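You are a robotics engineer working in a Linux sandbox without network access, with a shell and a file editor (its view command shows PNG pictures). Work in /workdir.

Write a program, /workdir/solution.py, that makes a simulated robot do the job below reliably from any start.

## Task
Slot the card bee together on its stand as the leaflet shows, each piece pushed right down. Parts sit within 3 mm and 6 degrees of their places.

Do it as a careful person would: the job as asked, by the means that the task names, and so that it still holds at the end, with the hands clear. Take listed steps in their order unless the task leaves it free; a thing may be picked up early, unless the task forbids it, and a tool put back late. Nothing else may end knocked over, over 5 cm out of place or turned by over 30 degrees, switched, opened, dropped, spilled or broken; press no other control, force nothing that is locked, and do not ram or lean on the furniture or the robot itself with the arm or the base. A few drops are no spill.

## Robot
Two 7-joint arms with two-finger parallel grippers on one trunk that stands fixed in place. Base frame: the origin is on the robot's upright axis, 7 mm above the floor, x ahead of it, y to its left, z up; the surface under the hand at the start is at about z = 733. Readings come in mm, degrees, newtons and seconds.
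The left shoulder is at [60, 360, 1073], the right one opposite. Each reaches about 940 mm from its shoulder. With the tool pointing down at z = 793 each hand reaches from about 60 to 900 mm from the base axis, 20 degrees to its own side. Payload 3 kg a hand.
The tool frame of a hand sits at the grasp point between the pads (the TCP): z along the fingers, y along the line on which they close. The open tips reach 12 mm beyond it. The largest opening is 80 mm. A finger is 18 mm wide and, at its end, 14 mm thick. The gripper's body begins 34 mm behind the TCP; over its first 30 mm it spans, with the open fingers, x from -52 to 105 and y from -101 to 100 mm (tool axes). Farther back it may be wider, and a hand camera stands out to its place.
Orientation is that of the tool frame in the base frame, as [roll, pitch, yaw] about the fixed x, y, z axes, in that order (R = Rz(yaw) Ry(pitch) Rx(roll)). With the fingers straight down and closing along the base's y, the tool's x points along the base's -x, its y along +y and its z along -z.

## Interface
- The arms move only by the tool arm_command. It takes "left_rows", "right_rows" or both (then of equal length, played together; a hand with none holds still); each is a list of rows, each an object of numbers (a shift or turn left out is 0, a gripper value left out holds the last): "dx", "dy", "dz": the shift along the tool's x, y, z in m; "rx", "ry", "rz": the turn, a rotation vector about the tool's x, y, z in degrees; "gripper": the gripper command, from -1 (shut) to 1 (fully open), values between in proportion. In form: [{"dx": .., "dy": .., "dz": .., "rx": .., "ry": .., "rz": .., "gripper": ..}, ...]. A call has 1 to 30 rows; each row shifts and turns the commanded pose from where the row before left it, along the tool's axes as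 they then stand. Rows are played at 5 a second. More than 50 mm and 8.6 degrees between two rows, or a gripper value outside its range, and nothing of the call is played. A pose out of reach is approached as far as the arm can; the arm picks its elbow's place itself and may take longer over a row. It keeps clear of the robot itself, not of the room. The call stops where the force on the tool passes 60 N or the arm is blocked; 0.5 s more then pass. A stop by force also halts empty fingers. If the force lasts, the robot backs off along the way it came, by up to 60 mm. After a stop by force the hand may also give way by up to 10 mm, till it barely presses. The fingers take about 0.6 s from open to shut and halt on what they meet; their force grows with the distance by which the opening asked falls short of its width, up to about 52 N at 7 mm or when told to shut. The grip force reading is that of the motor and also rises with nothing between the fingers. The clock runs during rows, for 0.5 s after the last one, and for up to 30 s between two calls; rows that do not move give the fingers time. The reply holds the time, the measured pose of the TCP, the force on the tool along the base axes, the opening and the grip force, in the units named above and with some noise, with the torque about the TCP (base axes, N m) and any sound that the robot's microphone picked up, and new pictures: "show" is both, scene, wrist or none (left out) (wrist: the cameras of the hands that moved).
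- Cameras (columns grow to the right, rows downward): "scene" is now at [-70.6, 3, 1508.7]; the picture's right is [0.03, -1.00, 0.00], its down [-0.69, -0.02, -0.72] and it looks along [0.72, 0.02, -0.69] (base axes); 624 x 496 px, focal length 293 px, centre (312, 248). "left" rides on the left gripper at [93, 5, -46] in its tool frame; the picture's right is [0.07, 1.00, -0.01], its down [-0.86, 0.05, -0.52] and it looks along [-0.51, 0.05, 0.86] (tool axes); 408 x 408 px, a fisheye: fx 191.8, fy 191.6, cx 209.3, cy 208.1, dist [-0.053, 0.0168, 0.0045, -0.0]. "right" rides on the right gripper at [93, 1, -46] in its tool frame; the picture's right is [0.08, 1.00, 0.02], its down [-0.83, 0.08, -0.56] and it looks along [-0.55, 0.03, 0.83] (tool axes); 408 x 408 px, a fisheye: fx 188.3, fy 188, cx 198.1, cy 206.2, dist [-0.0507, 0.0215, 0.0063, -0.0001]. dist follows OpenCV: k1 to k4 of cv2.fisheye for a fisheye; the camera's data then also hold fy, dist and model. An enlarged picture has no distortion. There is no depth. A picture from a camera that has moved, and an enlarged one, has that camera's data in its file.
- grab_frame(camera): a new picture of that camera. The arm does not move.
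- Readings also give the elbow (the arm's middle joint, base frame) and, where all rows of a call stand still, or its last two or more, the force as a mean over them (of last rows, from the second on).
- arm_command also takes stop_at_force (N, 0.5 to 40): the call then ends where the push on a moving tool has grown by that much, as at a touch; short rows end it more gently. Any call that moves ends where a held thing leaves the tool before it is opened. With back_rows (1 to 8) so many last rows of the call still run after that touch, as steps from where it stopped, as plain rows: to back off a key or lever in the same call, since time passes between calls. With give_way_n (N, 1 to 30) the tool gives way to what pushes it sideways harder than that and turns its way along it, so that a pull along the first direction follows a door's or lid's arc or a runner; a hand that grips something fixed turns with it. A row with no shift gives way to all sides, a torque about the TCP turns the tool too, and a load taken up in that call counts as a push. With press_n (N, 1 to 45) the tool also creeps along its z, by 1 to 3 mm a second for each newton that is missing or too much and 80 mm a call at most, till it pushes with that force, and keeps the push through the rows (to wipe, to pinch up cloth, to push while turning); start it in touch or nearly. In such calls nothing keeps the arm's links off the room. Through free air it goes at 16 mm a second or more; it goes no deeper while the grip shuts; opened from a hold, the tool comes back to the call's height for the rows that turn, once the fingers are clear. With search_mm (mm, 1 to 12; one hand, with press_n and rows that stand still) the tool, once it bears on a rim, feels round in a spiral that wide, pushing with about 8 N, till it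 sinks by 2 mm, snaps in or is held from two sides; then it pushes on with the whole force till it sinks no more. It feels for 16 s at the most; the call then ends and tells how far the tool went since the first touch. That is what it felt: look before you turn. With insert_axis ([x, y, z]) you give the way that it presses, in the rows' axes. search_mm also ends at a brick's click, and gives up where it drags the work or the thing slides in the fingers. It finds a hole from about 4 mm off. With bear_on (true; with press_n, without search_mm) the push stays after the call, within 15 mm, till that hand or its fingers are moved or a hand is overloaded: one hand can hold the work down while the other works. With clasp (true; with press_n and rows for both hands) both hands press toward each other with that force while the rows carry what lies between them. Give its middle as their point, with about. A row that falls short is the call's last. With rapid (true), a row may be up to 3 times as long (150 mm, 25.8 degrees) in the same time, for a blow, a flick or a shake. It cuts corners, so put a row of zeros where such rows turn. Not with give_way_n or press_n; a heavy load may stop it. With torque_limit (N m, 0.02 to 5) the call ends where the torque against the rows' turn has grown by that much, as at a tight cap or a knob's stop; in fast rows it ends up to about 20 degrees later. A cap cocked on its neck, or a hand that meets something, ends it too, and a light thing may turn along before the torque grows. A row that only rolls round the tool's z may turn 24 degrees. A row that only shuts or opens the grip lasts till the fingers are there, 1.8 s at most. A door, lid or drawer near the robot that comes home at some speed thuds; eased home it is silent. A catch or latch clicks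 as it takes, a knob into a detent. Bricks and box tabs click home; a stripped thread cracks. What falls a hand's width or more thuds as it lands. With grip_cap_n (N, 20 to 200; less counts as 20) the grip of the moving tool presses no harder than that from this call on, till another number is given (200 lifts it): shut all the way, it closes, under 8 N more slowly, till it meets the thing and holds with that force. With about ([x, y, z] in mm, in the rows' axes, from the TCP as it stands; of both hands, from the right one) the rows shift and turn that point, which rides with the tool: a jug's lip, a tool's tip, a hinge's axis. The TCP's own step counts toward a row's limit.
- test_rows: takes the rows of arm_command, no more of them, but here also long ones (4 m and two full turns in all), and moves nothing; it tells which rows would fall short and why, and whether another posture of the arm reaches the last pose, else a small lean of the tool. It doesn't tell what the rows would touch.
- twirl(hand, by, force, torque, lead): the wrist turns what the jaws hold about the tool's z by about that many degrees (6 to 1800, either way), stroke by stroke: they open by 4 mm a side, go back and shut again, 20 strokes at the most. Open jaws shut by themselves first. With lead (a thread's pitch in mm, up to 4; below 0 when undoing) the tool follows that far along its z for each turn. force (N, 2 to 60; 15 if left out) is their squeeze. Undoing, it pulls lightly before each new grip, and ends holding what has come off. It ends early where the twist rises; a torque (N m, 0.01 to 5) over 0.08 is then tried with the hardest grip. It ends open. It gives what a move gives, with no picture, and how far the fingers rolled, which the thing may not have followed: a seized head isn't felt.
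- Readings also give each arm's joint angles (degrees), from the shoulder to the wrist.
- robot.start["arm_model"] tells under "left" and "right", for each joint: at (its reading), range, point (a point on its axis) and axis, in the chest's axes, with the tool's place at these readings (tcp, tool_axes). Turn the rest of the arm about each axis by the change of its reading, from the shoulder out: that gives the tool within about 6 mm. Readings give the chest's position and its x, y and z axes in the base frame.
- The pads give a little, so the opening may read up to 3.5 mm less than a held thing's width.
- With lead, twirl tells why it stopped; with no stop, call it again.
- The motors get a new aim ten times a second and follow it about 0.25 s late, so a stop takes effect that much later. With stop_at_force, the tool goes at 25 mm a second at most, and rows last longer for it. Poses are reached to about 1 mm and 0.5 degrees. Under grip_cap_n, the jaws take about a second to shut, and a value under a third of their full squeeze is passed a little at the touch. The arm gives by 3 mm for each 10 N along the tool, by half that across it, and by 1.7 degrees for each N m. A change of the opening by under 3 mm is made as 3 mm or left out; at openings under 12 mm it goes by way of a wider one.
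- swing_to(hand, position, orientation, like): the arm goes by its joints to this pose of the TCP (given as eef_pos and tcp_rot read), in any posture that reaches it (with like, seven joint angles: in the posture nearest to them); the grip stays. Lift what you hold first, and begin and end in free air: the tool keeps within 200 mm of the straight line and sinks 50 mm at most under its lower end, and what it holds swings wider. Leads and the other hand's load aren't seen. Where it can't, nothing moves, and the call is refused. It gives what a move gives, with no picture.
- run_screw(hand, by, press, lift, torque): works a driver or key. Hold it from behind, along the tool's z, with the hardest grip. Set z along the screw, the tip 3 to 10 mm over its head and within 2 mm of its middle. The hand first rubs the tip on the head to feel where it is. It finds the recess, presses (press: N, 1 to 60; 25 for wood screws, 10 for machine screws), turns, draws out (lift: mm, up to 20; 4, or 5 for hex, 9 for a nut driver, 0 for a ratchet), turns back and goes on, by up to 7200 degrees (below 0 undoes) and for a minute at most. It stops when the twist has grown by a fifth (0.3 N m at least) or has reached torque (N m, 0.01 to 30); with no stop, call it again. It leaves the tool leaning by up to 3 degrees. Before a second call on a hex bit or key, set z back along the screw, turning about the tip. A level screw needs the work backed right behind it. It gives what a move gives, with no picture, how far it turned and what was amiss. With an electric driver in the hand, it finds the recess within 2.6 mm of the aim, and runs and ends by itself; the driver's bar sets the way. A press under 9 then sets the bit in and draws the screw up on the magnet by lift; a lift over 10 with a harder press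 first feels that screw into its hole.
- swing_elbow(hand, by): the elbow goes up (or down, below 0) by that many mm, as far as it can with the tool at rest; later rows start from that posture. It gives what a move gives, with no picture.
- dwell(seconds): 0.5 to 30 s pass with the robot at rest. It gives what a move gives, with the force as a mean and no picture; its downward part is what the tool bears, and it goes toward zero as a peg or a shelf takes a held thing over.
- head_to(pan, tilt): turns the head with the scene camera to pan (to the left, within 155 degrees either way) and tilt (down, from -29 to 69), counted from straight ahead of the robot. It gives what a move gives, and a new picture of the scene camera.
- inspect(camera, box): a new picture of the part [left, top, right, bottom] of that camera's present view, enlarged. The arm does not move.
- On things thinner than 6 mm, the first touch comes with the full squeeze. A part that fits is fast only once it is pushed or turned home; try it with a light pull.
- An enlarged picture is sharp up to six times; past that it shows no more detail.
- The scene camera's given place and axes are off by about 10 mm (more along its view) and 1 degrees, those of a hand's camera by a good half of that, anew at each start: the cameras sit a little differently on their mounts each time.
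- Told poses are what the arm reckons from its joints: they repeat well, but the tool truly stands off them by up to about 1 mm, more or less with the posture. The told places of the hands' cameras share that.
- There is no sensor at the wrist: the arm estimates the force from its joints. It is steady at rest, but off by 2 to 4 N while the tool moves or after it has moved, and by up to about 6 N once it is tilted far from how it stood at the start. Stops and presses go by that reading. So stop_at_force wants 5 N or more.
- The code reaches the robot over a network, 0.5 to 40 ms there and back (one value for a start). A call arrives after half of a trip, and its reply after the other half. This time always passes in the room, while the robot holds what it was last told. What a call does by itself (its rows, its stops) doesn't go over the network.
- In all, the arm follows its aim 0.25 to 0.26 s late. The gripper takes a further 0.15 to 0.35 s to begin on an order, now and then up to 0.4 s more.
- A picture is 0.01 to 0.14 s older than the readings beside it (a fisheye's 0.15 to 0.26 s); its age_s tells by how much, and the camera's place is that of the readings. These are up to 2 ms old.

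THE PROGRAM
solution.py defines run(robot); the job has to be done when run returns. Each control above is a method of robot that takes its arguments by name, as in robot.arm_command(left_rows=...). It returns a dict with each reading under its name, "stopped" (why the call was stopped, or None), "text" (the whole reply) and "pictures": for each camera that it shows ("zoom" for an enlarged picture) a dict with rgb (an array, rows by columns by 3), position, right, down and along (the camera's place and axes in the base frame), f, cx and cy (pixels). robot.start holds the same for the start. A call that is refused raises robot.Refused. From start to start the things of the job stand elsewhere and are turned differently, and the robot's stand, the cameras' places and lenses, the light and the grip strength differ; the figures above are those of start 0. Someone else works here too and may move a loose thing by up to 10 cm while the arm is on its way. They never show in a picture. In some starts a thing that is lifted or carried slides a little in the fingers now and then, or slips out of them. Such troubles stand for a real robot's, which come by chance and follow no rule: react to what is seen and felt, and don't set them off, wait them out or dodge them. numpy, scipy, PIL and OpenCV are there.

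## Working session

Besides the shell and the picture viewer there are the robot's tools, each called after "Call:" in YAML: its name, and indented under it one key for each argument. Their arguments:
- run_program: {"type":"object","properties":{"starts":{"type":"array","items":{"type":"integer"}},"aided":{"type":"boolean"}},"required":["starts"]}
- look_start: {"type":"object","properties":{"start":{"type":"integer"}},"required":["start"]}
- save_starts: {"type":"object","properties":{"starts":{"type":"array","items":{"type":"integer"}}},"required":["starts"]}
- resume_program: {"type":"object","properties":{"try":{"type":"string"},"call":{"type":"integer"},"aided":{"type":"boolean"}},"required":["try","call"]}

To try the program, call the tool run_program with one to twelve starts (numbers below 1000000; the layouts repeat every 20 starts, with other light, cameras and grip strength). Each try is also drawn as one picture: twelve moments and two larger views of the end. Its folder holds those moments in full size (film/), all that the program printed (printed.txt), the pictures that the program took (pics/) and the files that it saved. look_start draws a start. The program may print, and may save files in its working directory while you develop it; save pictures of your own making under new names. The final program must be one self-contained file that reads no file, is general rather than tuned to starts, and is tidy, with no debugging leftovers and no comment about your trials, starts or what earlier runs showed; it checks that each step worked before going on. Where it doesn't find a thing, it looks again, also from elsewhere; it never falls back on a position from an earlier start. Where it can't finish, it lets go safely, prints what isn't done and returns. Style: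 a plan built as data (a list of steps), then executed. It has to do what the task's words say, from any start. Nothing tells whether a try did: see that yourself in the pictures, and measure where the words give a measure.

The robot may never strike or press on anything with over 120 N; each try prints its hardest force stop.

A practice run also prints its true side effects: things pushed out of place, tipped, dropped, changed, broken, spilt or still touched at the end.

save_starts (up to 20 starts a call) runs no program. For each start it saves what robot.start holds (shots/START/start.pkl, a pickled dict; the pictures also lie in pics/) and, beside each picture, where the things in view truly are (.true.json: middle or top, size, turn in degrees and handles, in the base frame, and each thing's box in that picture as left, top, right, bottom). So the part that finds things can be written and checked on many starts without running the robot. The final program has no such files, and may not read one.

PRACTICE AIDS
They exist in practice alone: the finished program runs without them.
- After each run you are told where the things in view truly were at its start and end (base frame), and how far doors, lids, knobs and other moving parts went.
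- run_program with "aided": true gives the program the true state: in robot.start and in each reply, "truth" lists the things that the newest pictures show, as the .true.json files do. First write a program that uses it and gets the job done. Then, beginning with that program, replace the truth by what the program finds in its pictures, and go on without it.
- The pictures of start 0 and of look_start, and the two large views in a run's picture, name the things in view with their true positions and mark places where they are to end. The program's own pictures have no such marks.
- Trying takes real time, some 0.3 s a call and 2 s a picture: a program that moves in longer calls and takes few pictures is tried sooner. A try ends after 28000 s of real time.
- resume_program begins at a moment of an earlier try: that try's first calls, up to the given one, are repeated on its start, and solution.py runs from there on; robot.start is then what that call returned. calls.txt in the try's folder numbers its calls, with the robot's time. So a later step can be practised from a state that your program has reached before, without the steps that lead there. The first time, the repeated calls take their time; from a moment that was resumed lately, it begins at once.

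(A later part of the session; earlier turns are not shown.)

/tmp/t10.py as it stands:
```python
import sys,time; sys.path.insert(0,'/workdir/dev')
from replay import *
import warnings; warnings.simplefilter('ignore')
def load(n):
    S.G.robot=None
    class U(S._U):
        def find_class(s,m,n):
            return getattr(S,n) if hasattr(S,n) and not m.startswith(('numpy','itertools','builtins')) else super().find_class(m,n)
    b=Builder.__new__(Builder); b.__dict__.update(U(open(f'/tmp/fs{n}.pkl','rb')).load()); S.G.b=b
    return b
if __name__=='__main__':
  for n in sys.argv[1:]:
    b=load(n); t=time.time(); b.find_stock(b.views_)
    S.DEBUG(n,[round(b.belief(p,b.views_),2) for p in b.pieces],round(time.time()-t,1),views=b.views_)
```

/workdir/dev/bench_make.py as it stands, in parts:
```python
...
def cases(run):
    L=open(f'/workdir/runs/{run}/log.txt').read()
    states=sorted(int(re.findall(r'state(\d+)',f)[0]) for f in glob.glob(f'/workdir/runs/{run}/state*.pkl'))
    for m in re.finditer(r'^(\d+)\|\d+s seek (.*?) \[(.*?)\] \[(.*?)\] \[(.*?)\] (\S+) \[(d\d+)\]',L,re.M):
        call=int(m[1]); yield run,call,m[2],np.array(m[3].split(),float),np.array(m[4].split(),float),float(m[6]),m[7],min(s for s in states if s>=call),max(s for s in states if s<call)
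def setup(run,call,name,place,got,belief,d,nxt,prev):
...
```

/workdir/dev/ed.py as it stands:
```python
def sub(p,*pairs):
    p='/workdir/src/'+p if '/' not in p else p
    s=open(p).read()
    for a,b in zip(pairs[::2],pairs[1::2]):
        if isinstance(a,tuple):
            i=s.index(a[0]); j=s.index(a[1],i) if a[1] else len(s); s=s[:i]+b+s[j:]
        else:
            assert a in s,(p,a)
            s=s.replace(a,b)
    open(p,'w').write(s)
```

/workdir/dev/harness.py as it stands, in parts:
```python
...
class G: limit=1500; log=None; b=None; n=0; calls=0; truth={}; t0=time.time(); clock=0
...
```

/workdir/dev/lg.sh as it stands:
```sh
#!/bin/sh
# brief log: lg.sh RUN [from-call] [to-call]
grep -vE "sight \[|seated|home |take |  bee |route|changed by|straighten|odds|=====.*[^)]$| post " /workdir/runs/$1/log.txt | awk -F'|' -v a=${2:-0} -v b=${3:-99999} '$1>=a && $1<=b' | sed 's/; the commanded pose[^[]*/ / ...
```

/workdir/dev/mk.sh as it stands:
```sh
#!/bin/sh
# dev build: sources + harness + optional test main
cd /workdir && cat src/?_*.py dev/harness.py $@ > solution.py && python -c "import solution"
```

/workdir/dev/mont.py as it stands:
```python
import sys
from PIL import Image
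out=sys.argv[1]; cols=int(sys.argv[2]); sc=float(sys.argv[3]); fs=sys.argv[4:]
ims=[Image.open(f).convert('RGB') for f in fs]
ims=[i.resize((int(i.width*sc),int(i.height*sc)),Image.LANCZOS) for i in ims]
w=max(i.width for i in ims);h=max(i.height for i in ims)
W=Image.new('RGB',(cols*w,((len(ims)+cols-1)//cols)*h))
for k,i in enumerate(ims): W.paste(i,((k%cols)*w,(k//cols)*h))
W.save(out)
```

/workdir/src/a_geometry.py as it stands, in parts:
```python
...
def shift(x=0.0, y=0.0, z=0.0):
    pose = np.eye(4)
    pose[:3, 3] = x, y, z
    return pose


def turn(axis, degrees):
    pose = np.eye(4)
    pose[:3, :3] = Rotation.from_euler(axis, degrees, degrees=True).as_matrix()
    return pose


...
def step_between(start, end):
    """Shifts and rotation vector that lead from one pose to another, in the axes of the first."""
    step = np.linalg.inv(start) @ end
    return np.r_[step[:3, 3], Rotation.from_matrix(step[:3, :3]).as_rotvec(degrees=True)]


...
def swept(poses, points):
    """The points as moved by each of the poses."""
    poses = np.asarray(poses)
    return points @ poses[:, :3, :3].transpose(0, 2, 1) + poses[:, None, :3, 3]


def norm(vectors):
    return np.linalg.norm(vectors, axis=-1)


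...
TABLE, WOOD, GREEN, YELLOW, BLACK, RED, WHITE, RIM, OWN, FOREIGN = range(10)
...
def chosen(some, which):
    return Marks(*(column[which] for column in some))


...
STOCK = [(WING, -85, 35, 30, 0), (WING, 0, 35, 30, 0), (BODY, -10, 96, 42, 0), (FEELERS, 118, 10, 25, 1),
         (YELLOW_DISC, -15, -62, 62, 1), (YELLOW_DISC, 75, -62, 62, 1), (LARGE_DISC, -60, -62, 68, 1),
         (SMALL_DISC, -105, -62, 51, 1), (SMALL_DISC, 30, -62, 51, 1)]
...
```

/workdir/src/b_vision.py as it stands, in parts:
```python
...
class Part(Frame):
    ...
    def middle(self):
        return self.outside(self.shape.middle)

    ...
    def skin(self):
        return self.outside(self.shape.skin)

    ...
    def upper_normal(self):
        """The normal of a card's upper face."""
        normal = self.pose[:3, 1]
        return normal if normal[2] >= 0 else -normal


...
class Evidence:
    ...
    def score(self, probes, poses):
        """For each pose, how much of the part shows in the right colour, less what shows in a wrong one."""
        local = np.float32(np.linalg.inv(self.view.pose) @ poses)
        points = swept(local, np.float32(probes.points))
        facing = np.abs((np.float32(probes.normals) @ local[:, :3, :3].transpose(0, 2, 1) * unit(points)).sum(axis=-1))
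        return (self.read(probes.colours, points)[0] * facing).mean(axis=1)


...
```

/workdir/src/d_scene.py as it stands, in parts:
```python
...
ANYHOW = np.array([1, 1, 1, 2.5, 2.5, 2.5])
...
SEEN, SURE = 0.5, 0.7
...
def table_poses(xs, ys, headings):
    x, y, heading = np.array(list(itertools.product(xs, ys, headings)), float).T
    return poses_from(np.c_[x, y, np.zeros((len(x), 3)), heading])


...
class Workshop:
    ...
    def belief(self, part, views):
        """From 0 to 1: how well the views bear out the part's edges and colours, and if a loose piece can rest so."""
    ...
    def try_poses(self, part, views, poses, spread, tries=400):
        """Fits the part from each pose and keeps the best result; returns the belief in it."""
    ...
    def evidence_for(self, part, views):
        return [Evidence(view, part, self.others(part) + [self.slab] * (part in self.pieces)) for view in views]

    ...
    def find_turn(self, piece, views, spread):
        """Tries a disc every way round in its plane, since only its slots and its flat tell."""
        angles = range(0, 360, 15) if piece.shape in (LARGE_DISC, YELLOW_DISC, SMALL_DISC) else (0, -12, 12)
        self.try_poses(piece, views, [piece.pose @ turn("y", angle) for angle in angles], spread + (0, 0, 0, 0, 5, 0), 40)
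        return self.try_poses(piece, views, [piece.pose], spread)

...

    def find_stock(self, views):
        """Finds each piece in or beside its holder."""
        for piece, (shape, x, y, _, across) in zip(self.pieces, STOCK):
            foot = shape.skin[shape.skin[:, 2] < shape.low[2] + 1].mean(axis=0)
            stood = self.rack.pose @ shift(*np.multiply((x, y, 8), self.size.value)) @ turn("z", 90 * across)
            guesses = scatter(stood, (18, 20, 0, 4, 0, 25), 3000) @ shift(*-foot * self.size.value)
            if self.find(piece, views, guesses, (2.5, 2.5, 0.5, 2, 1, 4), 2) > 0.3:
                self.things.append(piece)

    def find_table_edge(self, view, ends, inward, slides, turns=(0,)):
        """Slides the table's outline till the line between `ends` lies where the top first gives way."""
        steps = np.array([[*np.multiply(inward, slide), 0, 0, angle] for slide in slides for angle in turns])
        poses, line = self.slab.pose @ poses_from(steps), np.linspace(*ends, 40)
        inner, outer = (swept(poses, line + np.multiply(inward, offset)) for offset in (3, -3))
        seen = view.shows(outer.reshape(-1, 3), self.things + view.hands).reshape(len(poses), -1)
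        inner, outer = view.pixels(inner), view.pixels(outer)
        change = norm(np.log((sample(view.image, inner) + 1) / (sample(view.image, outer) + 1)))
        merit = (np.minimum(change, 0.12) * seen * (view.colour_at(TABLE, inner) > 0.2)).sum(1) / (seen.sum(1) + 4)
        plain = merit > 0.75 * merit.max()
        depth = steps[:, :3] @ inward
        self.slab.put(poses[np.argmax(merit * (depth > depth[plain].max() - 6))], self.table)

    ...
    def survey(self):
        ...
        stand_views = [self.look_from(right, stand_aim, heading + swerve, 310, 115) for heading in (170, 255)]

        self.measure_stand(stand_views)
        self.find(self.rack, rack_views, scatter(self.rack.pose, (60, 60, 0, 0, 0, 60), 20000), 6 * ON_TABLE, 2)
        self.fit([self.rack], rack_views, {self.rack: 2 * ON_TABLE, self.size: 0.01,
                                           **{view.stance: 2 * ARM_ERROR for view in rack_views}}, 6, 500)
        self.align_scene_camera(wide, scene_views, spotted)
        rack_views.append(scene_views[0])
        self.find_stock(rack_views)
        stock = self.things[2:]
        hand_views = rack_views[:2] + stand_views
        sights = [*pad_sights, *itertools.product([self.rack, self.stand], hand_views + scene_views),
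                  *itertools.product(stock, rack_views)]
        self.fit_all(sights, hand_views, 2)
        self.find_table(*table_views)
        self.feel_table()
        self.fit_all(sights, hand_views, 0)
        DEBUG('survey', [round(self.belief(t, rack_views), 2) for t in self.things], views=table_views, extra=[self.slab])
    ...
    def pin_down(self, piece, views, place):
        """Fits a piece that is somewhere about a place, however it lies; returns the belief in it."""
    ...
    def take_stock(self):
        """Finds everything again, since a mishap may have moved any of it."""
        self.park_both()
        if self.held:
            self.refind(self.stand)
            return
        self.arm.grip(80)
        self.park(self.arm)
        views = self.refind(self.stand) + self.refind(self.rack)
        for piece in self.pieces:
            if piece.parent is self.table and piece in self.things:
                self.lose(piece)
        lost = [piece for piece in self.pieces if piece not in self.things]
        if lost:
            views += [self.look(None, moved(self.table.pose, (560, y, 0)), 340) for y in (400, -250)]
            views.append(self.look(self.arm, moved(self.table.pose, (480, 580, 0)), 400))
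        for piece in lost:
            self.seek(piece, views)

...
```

View /workdir/tmp/d001.jpg

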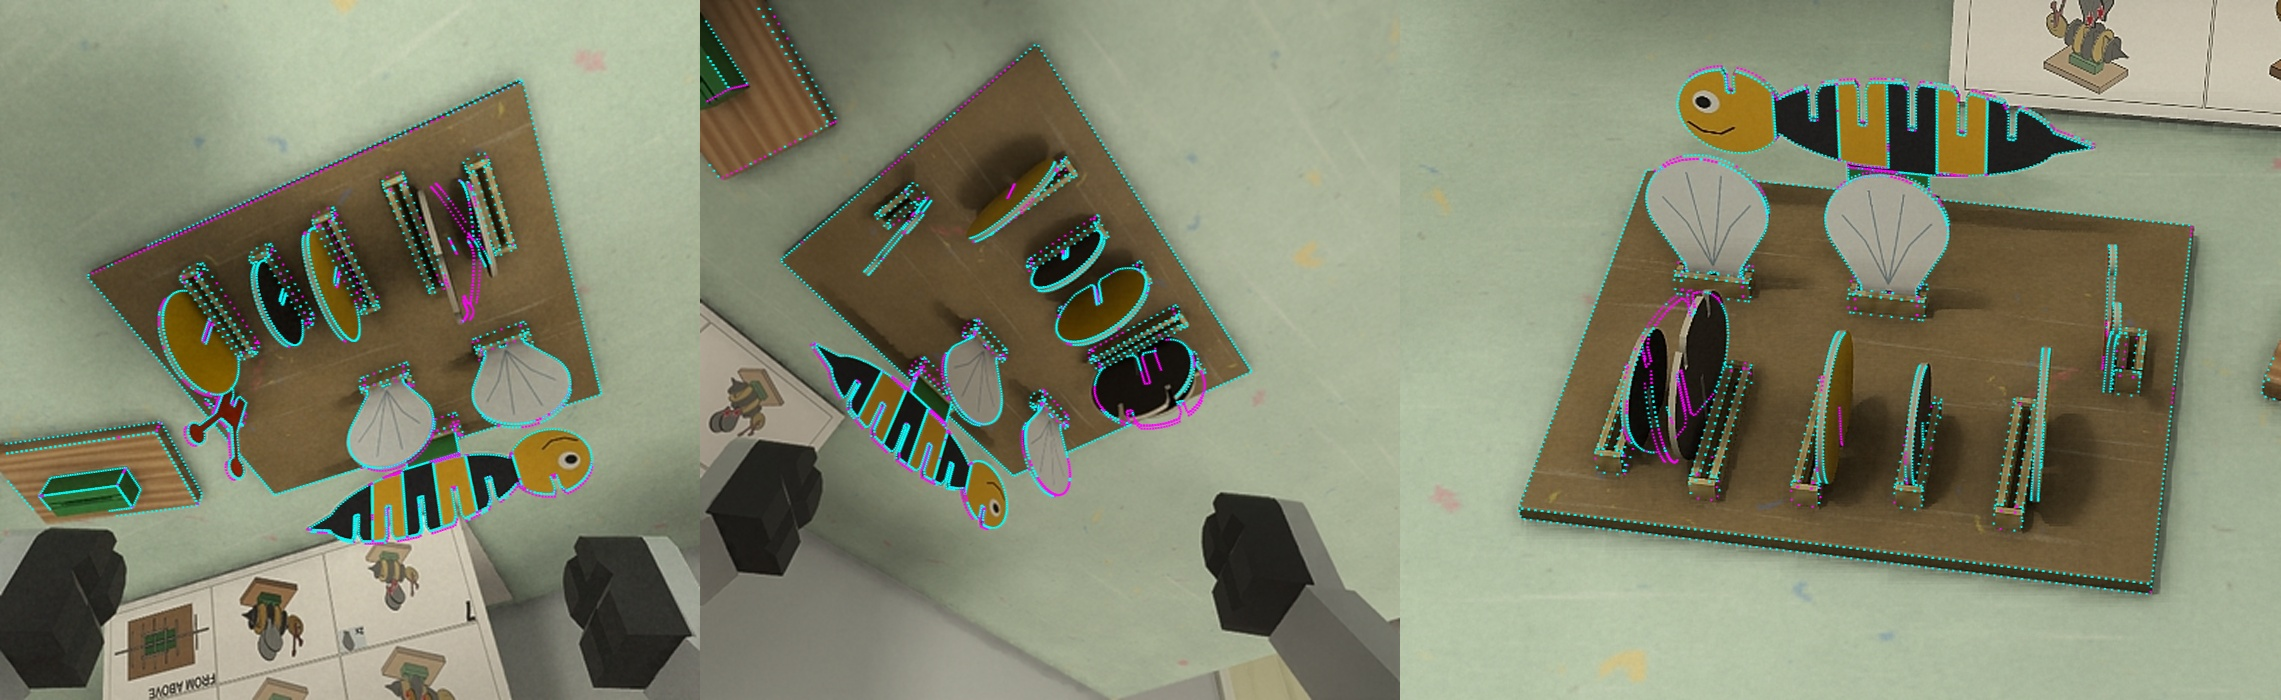

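```bash
cd /workdir && cat > /tmp/t11.py <<'E'
import sys; sys.path.insert(0,'/tmp')
from t10 import *
def find_standing(self,piece,views):
    shape,x,y,_,across=STOCK[self.pieces.index(piece)]
    foot = shape.skin[shape.skin[:, 2] < shape.low[2] + 1].mean(axis=0)
    stood = self.rack.pose @ shift(*np.multiply((x, y, 8), self.size.value)) @ turn("z", 90 * across)
    guesses = stood @ table_poses((-7,7), (-13,-8,0,8,13), (-9,9)) @ shift(*-foot * self.size.value)
    self.try_poses(piece,views,guesses,(6,4,0.5,1,1,8),200)
    return self.try_poses(piece,views,[piece.pose],(2.5,2.5,0.5,2,1,4))
def one(n):
    b=load(n); t=time.time(); b.find_stock(b.views_); old=[p.pose for p in b.pieces]; ob=[round(b.belief(p,b.views_),2) for p in b.pieces]; t0=time.time()-t
    b=load(n); t=time.time(); first=[]
    for p in b.pieces:
        first.append(round(find_standing(b,p,b.views_),2))
        if first[-1]>0.3: b.things.append(p)
    return f"{n} old {ob} {t0:.0f}s\n   first {first}\n   new {[round(b.belief(p,b.views_),2) for p in b.pieces]} {time.time()-t:.0f}s d {[round(np.abs(step_between(o,p.pose)).max(),1) for o,p in zip(old,b.pieces)]}"
from multiprocessing import Pool
for o in Pool(2).imap(one,sys.argv[1:]): print(o,flush=True)
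E
export OMP_NUM_THREADS=1; python3 /tmp/t11.py 212 209 211 214 215 216 101 103 105 107 108 110
```

```text
212 old [0.79, 0.78, 0.84, 0.85, 0.88, 0.88, 0.38, 0.54, 0.95] 8s
   first [0.79, 0.77, 0.84, 0.81, 0.87, 0.86, 0.94, 0.88, 0.95]
   new [0.79, 0.77, 0.84, 0.85, 0.87, 0.86, 0.94, 0.88, 0.95] 11s d [1.1, 1.5, 0.3, 1.0, 2.1, 4.9, 18.2, 15.3, 1.2]
209 old [0.86, 0.81, 0.84, 0.82, 0.89, 0.88, 0.95, 0.95, 0.91] 7s
   first [0.83, 0.82, 0.84, 0.82, 0.87, 0.87, 0.95, 0.93, 0.91]
   new [0.83, 0.82, 0.84, 0.82, 0.87, 0.87, 0.95, 0.93, 0.91] 11s d [1.0, 0.9, 0.7, 0.6, 0.7, 2.4, 1.3, 1.4, 1.3]
211 old [0.82, 0.77, 0.81, 0.8, 0.9, 0.91, 0.91, 0.91, 0.92] 7s
   first [0.78, 0.78, 0.8, 0.8, 0.91, 0.86, 0.92, 0.88, 0.95]
   new [0.78, 0.78, 0.8, 0.8, 0.91, 0.86, 0.92, 0.88, 0.95] 10s d [0.7, 1.1, 0.0, 1.0, 1.0, 3.2, 0.8, 1.9, 1.2]
214 old [0.83, 0.81, 0.81, 0.82, 0.89, 0.86, 0.88, 0.85, 0.92] 7s
   first [0.83, 0.81, 0.81, 0.81, 0.9, 0.86, 0.9, 0.84, 0.93]
   new [0.83, 0.81, 0.81, 0.81, 0.9, 0.86, 0.9, 0.84, 0.93] 10s d [1.1, 0.5, 0.3, 2.6, 0.1, 1.1, 2.0, 3.7, 2.1]
215 old [0.74, 0.76, 0.79, 0.84, 0.79, 0.84, 0.91, 0.93, 0.91] 7s
   first [0.78, 0.8, 0.79, 0.84, 0.8, 0.83, 0.93, 0.91, 0.91]
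   new [0.78, 0.8, 0.79, 0.84, 0.82, 0.83, 0.93, 0.91, 0.91] 10s d [3.0, 1.0, 0.3, 0.4, 1.5, 1.9, 0.8, 2.2, 1.2]
216 old [0.83, 0.83, 0.86, 0.86, 0.86, 0.8, 0.88, 0.9, 0.91] 7s
   first [0.84, 0.84, 0.86, 0.85, 0.85, 0.81, 0.89, 0.86, 0.91]
   new [0.84, 0.84, 0.86, 0.85, 0.85, 0.81, 0.89, 0.86, 0.91] 10s d [1.6, 1.2, 0.4, 0.2, 4.0, 0.8, 0.7, 2.5, 0.3]
101 old [0.78, 0.81, 0.78, 0.83, 0.88, 0.84, 0.88, 0.88, 0.9] 7s
   first [0.82, 0.83, 0.78, 0.85, 0.84, 0.83, 0.88, 0.87, 0.88]
   new [0.82, 0.83, 0.78, 0.85, 0.84, 0.83, 0.88, 0.87, 0.88] 11s d [1.4, 3.4, 0.1, 0.9, 1.9, 0.2, 0.3, 2.4, 0.8]
103 old [0.79, 0.8, 0.85, 0.81, 0.88, 0.82, 0.92, 0.94, 0.78] 7s
   first [0.81, 0.82, 0.85, 0.81, 0.87, 0.8, 0.91, 0.94, 0.77]
   new [0.81, 0.82, 0.85, 0.81, 0.87, 0.8, 0.91, 0.94, 0.77] 11s d [0.7, 0.9, 0.5, 0.4, 0.5, 1.6, 1.0, 0.7, 0.9]
105 old [0.79, 0.79, 0.84, 0.81, 0.86, 0.8, 0.92, 0.93, 0.9] 7s
   first [0.82, 0.81, 0.83, 0.82, 0.86, 0.83, 0.92, 0.93, 0.9]
   new [0.82, 0.81, 0.83, 0.82, 0.86, 0.83, 0.92, 0.93, 0.9] 11s d [0.8, 2.5, 0.2, 0.4, 1.0, 1.1, 0.8, 1.5, 0.3]
107 old [0.81, 0.79, 0.82, 0.85, 0.84, 0.9, 0.9, 0.88, 0.94] 7s
   first [0.79, 0.78, 0.82, 0.85, 0.83, 0.9, 0.9, 0.85, 0.95]
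   new [0.79, 0.78, 0.82, 0.85, 0.83, 0.9, 0.9, 0.85, 0.95] 10s d [1.4, 1.1, 0.2, 0.1, 0.1, 0.9, 1.6, 1.1, 0.9]
108 old [0.82, 0.79, 0.8, 0.82, 0.84, 0.82, 0.93, 0.94, 0.92] 7s
   first [0.81, 0.83, 0.8, 0.82, 0.87, 0.81, 0.91, 0.96, 0.91]
   new [0.81, 0.83, 0.8, 0.82, 0.87, 0.81, 0.91, 0.96, 0.91] 11s d [1.5, 1.4, 0.2, 0.7, 0.5, 0.8, 1.0, 0.6, 1.8]
110 old [0.78, 0.84, 0.81, 0.81, 0.83, 0.85, 0.88, 0.93, 0.89] 7s
   first [0.76, 0.82, 0.81, 0.82, 0.83, 0.84, 0.92, 0.94, 0.91]
   new [0.76, 0.82, 0.81, 0.82, 0.83, 0.84, 0.92, 0.94, 0.91] 11s d [1.7, 0.8, 0.2, 0.2, 0.4, 3.6, 0.9, 0.6, 1.6]
```

```bash
cd /workdir && python3 - <<'E'
import sys; sys.path.insert(0,'dev')
from ed import sub
sub('d_scene.py',('    def find_stock(self, views):','    def find_table_edge'),'''    def find_standing(self, piece, views):
        """Fits a piece that stands upright in or beside its holder; returns the belief in it."""
        shape, x, y, _, across = STOCK[self.pieces.index(piece)]
        foot = shape.skin[shape.skin[:, 2] < shape.low[2] + 1].mean(axis=0)
        holder = self.rack.pose @ shift(*np.multiply((x, y, 8), self.size.value)) @ turn("z", 90 * across)
        guesses = holder @ table_poses((-7, 7), (-13, -8, 0, 8, 13), (-9, 9)) @ shift(*-foot * self.size.value)
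        self.try_poses(piece, views, guesses, (6, 4, 0.5, 1, 1, 8), 200)
        return self.try_poses(piece, views, [piece.pose], (2.5, 2.5, 0.5, 2, 1, 4))

''','''        self.find_stock(rack_views)
''','''        for piece in self.pieces:
            if self.find_standing(piece, rack_views) > SEEN:
                self.things.append(piece)
''')
E
sh dev/mk.sh; cat > /tmp/t12.py <<'E'
import sys; sys.path.insert(0,'/workdir/dev')
from bench_make import *
def coarse(part, evidence, guesses, keep, gap):
    random, probes = np.random.default_rng(0), part.shape.probes()
    probes = chosen(probes._replace(points=probes.points * part.size.value), random.permutation(len(probes.points)))
    probes=chosen(probes,probes.colours!=FOREIGN)
    def ranked(poses, points):
        return poses[np.argsort(-sum(one.score(chosen(probes, slice(points)), poses) for one in evidence))]
    def apart(poses, gap, keep):
        kept, spots = [], np.c_[swept(poses,[part.shape.middle])[:,0], 30*(poses[:,:3,1,None]*poses[:,None,:3,1]).reshape(-1,9)]
        while len(poses) and len(kept) < keep:
            kept.append(poses[0])
            far = norm(spots - spots[0]) > gap
            poses, spots = poses[far], spots[far]
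        return np.array(kept)
    return apart(ranked(ranked(guesses, 60)[:len(guesses) // 12], 400), gap, keep)
def one(c):
    b,piece,views=setup(*c); t=time.process_time(); G={}
    of=b.find
    def find(part,views,guesses,*a): G['g']=guesses; return of(part,views,guesses,*a)
    b.find=find
    b0=b.pin_down(piece,views,c[3]); out=[]; t=time.process_time()
    for strict in (0,0.45):
        ev=b.evidence_for(piece,views)
        for e in ev: e.maps=np.where(e.maps>0,e.maps*(1-strict/0.65),e.maps*(1+strict/0.35))
        b.try_poses(piece,views,coarse(piece,ev,G['g'],30,10),6*ANYHOW,200)
        out.append(round(b.find_turn(piece,views,2*ANYHOW),2))
    return f"{c[0][:3]}/{c[0][9:]} {c[6]} {c[2][:7]:7s} was {c[5]:.2f} now {b0:.2f} {out} {piece.middle.round()} {piece.upper_normal.round(1)} {time.process_time()-t:.0f}s"
from multiprocessing import Pool
C=[c for a in sys.argv[1:] for c in cases(a.split(':')[0]) if ':' not in a or c[6][1:].lstrip('0') in a.split(':')[1].split(',')]
for o in Pool(2).imap(one,C): print(o,flush=True)
E
export OMP_NUM_THREADS=1; python3 /tmp/t12.py 030_start212:10,11,13,14,19,21,28,33 2>&1 | tail
```

```text
030/212 d010 large b was 0.37 now 0.37 [0.39, 0.98] [648. 295. 786.] [0.2 1.  0. ] 9s
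030/212 d011 large b was 0.44 now 0.42 [0.95, 0.95] [648. 295. 786.] [0.2 1.  0. ] 9s
030/212 d013 small b was 0.38 now 0.38 [0.38, 0.48] [639. 295. 796.] [-0.3 -0.9  0. ] 8s
030/212 d014 small b was 0.38 now 0.38 [0.52, 0.53] [635. 297. 790.] [-0.3 -1.   0. ] 8s
030/212 d019 large b was 0.36 now 0.34 [0.35, 0.94] [648. 295. 786.] [0.2 1.  0. ] 10s
030/212 d021 small b was 0.36 now 0.34 [0.38, 0.52] [636. 302. 783.] [-0.1 -1.   0.1] 8s
030/212 d028 large b was 0.38 now 0.38 [0.39, 0.97] [648. 295. 786.] [0.2 1.  0. ] 10s
030/212 d033 small b was 0.34 now 0.34 [0.43, 0.47] [663. 295. 788.] [-0.4 -0.9  0. ] 8s
```

```bash
cd /workdir && for r in runs/019* runs/020* runs/021* runs/030*; do echo $r $(grep -c " seek " $r/log.txt); done; sh dev/lg.sh 030_start215 | head -70
```

```text
runs/019_start41 11
runs/019_start43 3
runs/019_start45 8
runs/019_start47 21
runs/020_start43 0
runs/021_start101 0
runs/021_start103 0
runs/021_start105 0
runs/021_start107 0
runs/021_start108 7
runs/021_start110 14
runs/030_start209 1
runs/030_start211 0
runs/030_start212 39
runs/030_start214 0
runs/030_start215 27
runs/030_start216 0
44|70s felt -0.3420861687171737
44|71s survey [0.87, 0.9, 0.77, 0.8, 0.8, 0.83, 0.82, 0.85, 0.92, 0.91, 0.91] [d001]
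239|346s ! arm_command {} left joints allow a turn about the tool's z of: [310, -70.0] heard: thud, thud [461.7, -162.7, 887.0] [-0.3, 1.1, 1.8] 8.2
243|349s TROUBLE the small black disc is not in its place
243|349s ===== front small disc (recover)
262|369s refind stand [ 490.6 -189.8 736.8] [0.8, 0.88, 0.96, 0.94, 0.94] [d023]
272|381s refind rack [683.6 103.5 736.6] [0.88, 0.72, 0.75, 0.77, 0.9] [d024]
286|399s seek small black disc [ 512. -256. 740.2] [ 526.2 -225.4 743.1] [0.1, -0.23, 0.97] 0.15229282803355446 [d025]
297|416s seek small black disc [664. -48. 740.2] [696.2 -13.4 734.8] [0.14, 0.1, 0.98] 0.13588137924671173 [d026]
298|420s seek small black disc [288. 400. 772.2] [ 477.5 -161.1 780.8] [-0.34, 0.94, 0.01] 0.0 [d027]
314|438s ! arm_command {} left joints allow a turn about the tool's z of: [300, -100.0] stopped in row 3 (left hand): the held thing left the tool [577.1, 37.2, 814.5] [-0.4, 0.3, 
314|438s TROUBLE the left arm was stopped on its way
314|438s ===== front small disc (recover)
333|457s refind stand [ 490.5 -189.9 736.8] [0.8, 0.89, 0.95, 0.93, 0.94] [d030]
343|468s refind rack [683.7 103.4 737. ] [0.87, 0.69, 0.73, 0.76] [d031]
356|489s seek small black disc [632. 56. 772.2] [632.7 55.3 771.9] [-0.31, 0.95, 0.0] 0.9454095959663391 [d032]
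365|507s seek small black disc [640. 56. 772.2] [636.4 53. 740.8] [0.1, -0.99, 0.04] 0.18245903849601744 [d033]
376|525s seek small black disc [736. -24. 740.2] [755.6 -18.8 733.1] [-0.07, -0.28, 0.96] 0.005473618171459327 [d034]
388|542s seek small black disc [ 560. -240. 740.2] [ 527.6 -222. 741.2] [-0.11, -0.21, 0.97] 0.35099083963141353 [d035]
424|590s TROUBLE the small black disc was not found
424|590s ===== rear small disc (recover)
444|612s refind stand [ 490.9 -189.9 736.7] [0.87, 0.89, 0.95, 0.91, 0.94, 0.96] [d041]
454|624s refind rack [683.5 103.4 737. ] [0.88, 0.8, 0.79, 0.77] [d042]
466|643s seek small black disc [312. 440. 812.2] [260.8 456.8 838.8] [0.27, 0.72, 0.64] 0.1846421182155609 [d043]
475|656s seek small black disc [ 544. -256. 788.2] [ 542.7 -242.6 733.4] [-0.41, 0.89, 0.18] 0.26326530575752255 [d044]
484|670s seek small black disc [288. 488. 764.2] [217.4 483. 788. ] [0.22, 0.6, 0.77] 0.30187337696552274 [d045]
487|675s TROUBLE the small black disc was not found
487|675s ===== rear small disc (recover)
500|688s refind stand [ 491. -189.8 736.7] [0.87, 0.89, 0.94, 0.91, 0.94, 0.93] [d047]
510|699s refind rack [683.7 103.3 737. ] [0.89, 0.81, 0.81, 0.78] [d048]
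522|714s seek small black disc [312. 496. 812.2] [586. 39.2 749.6] [-0.17, 0.98, 0.09] 0.0 [d049]
523|717s seek small black disc [288. 400. 772.2] [591.8 36.8 730.7] [0.27, -0.96, 0.02] 0.0 [d050]
532|730s seek small black disc [ 496. -216. 772.2] [ 538.4 -243.3 773.4] [0.62, 0.51, 0.59] 0.8441148996353149 [d051]
542|743s take0 small black disc [ 5. -6.8 -0.2 1.1 -0. -0.3] 0.09668834546252787 [d053]
542|743s TROUBLE the small black disc is not where it was
542|743s ===== rear small disc (recover)
558|759s refind stand [ 490.9 -189.9 736.7] [0.88, 0.88, 0.93, 0.91, 0.94, 0.96] [d054]
568|770s refind rack [683.5 103.5 737. ] [0.88, 0.81, 0.8, 0.78] [d055]
582|788s seek small black disc [ 512. -264. 740.2] [ 522.5 -230.6 731.7] [-0.46, 0.39, 0.79] 0.14903350174427032 [d056]
591|803s seek small black disc [ 480. -208. 772.2] [ 546.5 -240.9 769.5] [0.58, 0.45, 0.68] 0.75 [d057]
601|813s take0 small black disc [-0.4 0.9 0.2 -0.1 -0. 0.5] 0.05957121067623305 [d059]
601|813s TROUBLE the small black disc is not where it was
601|813s ===== rear small disc (recover)
616|829s refind stand [ 490.8 -189.5 736.7] [0.81, 0.89, 0.92, 0.95, 0.93, 0.97] [d060]
626|839s refind rack [683.5 103.9 737. ] [0.89, 0.71, 0.73, 0.77] [d061]
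640|856s seek small black disc [ 560. -240. 740.2] [ 532.4 -222.1 741.5] [-0.25, 0.04, 0.97] 0.2923304001870354 [d062]
649|870s seek small black disc [ 528. -248. 804.2] [ 544.9 -224.4 758.2] [0.88, 0.45, 0.15] 0.45617423103322613 [d063]
660|885s seek small black disc [664. -48. 740.2] [671.3 -44.5 730.1] [0.15, -0.34, 0.93] 0.002825507844145802 [d064]
663|890s TROUBLE the small black disc was not found
663|890s ===== rear small disc (recover)
676|903s refind stand [ 490.9 -189.9 736.7] [0.81, 0.88, 0.93, 0.95, 0.93, 0.96] [d066]
687|916s refind rack [683.4 103.5 737. ] [0.89, 0.7, 0.74, 0.77] [d067]
701|935s seek small black disc [ 496. -264. 740.2] [ 533.5 -241.3 738.3] [0.14, -0.31, 0.94] 0.016933203304348388 [d068]
710|948s seek small black disc [304. 440. 804.2] [269.1 437.1 809.3] [0.38, 0.66, 0.65] 0.19287653565406798 [d069]
719|962s seek small black disc [ 552. -256. 788.2] [ 541.1 -244.2 737.1] [-0.41, 0.89, 0.18] 0.25265269875526425 [d070]
722|966s TROUBLE the small black disc was not found
722|966s ===== rear small disc (recover)
735|977s refind stand [ 491. -189.8 736.7] [0.82, 0.88, 0.93, 0.95, 0.94, 0.96] [d072]
745|988s refind rack [683.3 103.7 737. ] [0.88, 0.7, 0.74, 0.77] [d073]
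759|1005s seek small black disc [736. -24. 740.2] [724.3 -25. 732.9] [0.11, -0.38, 0.92] 0.0030871059399892016 [d074]
770|1019s seek small black disc [ 504. -264. 740.2] [ 497.7 -237.6 738.3] [0.08, -0.19, 0.98] 0.33120468317132484 [d075]
781|1034s seek small black disc [664. -48. 740.2] [683.4 -44.4 730.6] [0.08, -0.18, 0.98] 0.004508163085984422 [d076]
784|1038s TROUBLE the small black disc was not found
784|1038s ===== rear small disc (recover)
797|1049s refind stand [ 491. -189.7 736.7] [0.81, 0.88, 0.93, 0.94, 0.93, 0.97] [d078]
807|1060s refind rack [683.4 103.6 737. ] [0.9, 0.71, 0.76, 0.77] [d079]
819|1075s seek small black disc [752. 128. 764.2] [ 556. -239.6 709.2] [0.66, 0.32, 0.68] 0.0 [d080]
828|1088s seek small black disc [288. 448. 756.2] [258.3 437.2 768.4] [0.19, 0.8, 0.56] 0.2204865217208862 [d081]
837|1099s seek small black disc [312. 496. 812.2] [ 548. -245. 709.2] [0.59, 0.41, 0.69] 0.0 [d082]
840|1103s TROUBLE the small black disc was not found
```

```bash
cd /workdir && awk -F'|' '$1>=205 && $1<=243' runs/030_start215/log.txt | cut -c1-260; sed -n 222,243p runs/030_start215/calls.txt
```

```text
209|302s seated [ 0.  -0.2 -0.2 -0.2 -0.4  0. ] False [0.8, 0.8, 0.91, 0.84, 0.91] [d018]
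209|303s ===== front small disc 
212|308s straighten left [64.5, -0.8, -53.3, 135.1, -1.0, 44.4, 29.8] [46.2, -0.7, -35.2, 135.3, -0.7, 44.2, 29.5]
219|312s take small black disc [-0.4  1.5  0.1  1.4 -0.2 -0.8] [ 0.6 -0.9 -0.4 -0.7 -0.1  1.2] [ 0.3 -0.6 -0.2] [0.8, 0.94] 1 [d019]
221|315s route [[580.0, 178.0, 77.0], [495.0, 151.0, 77.0], [464.0, -163.0, 180.0]]
226|326s sight [0.1 0.4 0.  0.  0.  0. ] [ 0.6  0.1 -0.2  0.   1.7  0.1] [-0.3 -0.1 -0.  -0.1 -0.  -0.1] [ 0.4  0.5 -0.4] [0.9, 0.86, 0.94, 0.86] [d020]
231|333s sight [ 0.5 -0.1  0.   0.   0.   0.1] [ 0.1 -0.3  0.6  0.3 -0.2  0.2] [-0.1  0.1 -0.1  0.1  0.  -0.1] [ 0.3 -0.2  0.1] [0.9, 0.81, 0.92, 0.85] [d021]
236|341s   ! arm_command {'stop_at_force': 9} left joints allow a turn about the tool's z of: [310.0, -70.0] stopped in row 5 (left hand): the force on the tool changed by as much as was asked; the commanded pose now lies on the row's line, as far along as the
237|343s   ! arm_command {'stop_at_force': 8} left joints allow a turn about the tool's z of: [310.0, -70.0] stopped in row 4 (left hand): the force on the tool changed by as much as was asked; the commanded pose now lies on the row's line, as far along as the
237|343s home False [ 0.4  0.1 26.8  0.1 -0.1 -0.1] [ 0.1 -0.4  0.5] 2.0
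239|346s   ! arm_command {} left joints allow a turn about the tool's z of: [310.0, -70.0] heard: thud, thud [461.7, -162.7, 887.0] [-0.3, 1.1, 1.8] 8.2
243|349s seated [ 0.9  1.  29.1  1.6 -1.3 -3. ] False [0.68, 0.77, 0.92, 0.84, 0.93, 0.05] [d022]
243|349s TROUBLE the small black disc is not in its place
243|349s ===== front small disc (recover)
222 291.2 s arm_command
223 295.9 s arm_command
224 295.9 s inspect
225 296.7 s arm_command
226 296.7 s inspect
227 297.9 s arm_command
228 299.8 s arm_command
229 299.8 s inspect
230 300.6 s arm_command
231 300.6 s inspect
232 301.8 s arm_command
233 302.6 s arm_command
234 303.3 s arm_command
235 305.2 s arm_command
236 306.6 s arm_command
237 308.0 s arm_command
238 309.1 s arm_command
239 311.0 s arm_command
240 312.5 s arm_command
241 313.2 s arm_command
242 313.2 s inspect
243 313.3 s inspect
```

```bash
cd /workdir && grep -E "^23[67]\|" runs/030_start215/log.txt | cut -c200-520; python3 dev/mont.py /tmp/m.jpg 1 0.9 runs/030_start215/d021.jpg runs/030_start215/d022.jpg
```

```text
ommanded pose now lies on the row's line, as far along as the tool got [462.5, -163.1, 861.5] [-0.2, 0.5, 0.2] 2.0
ommanded pose now lies on the row's line, as far along as the tool got [463.0, -162.5, 861.4] [0.1, -0.4, 0.5] 2.0
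```

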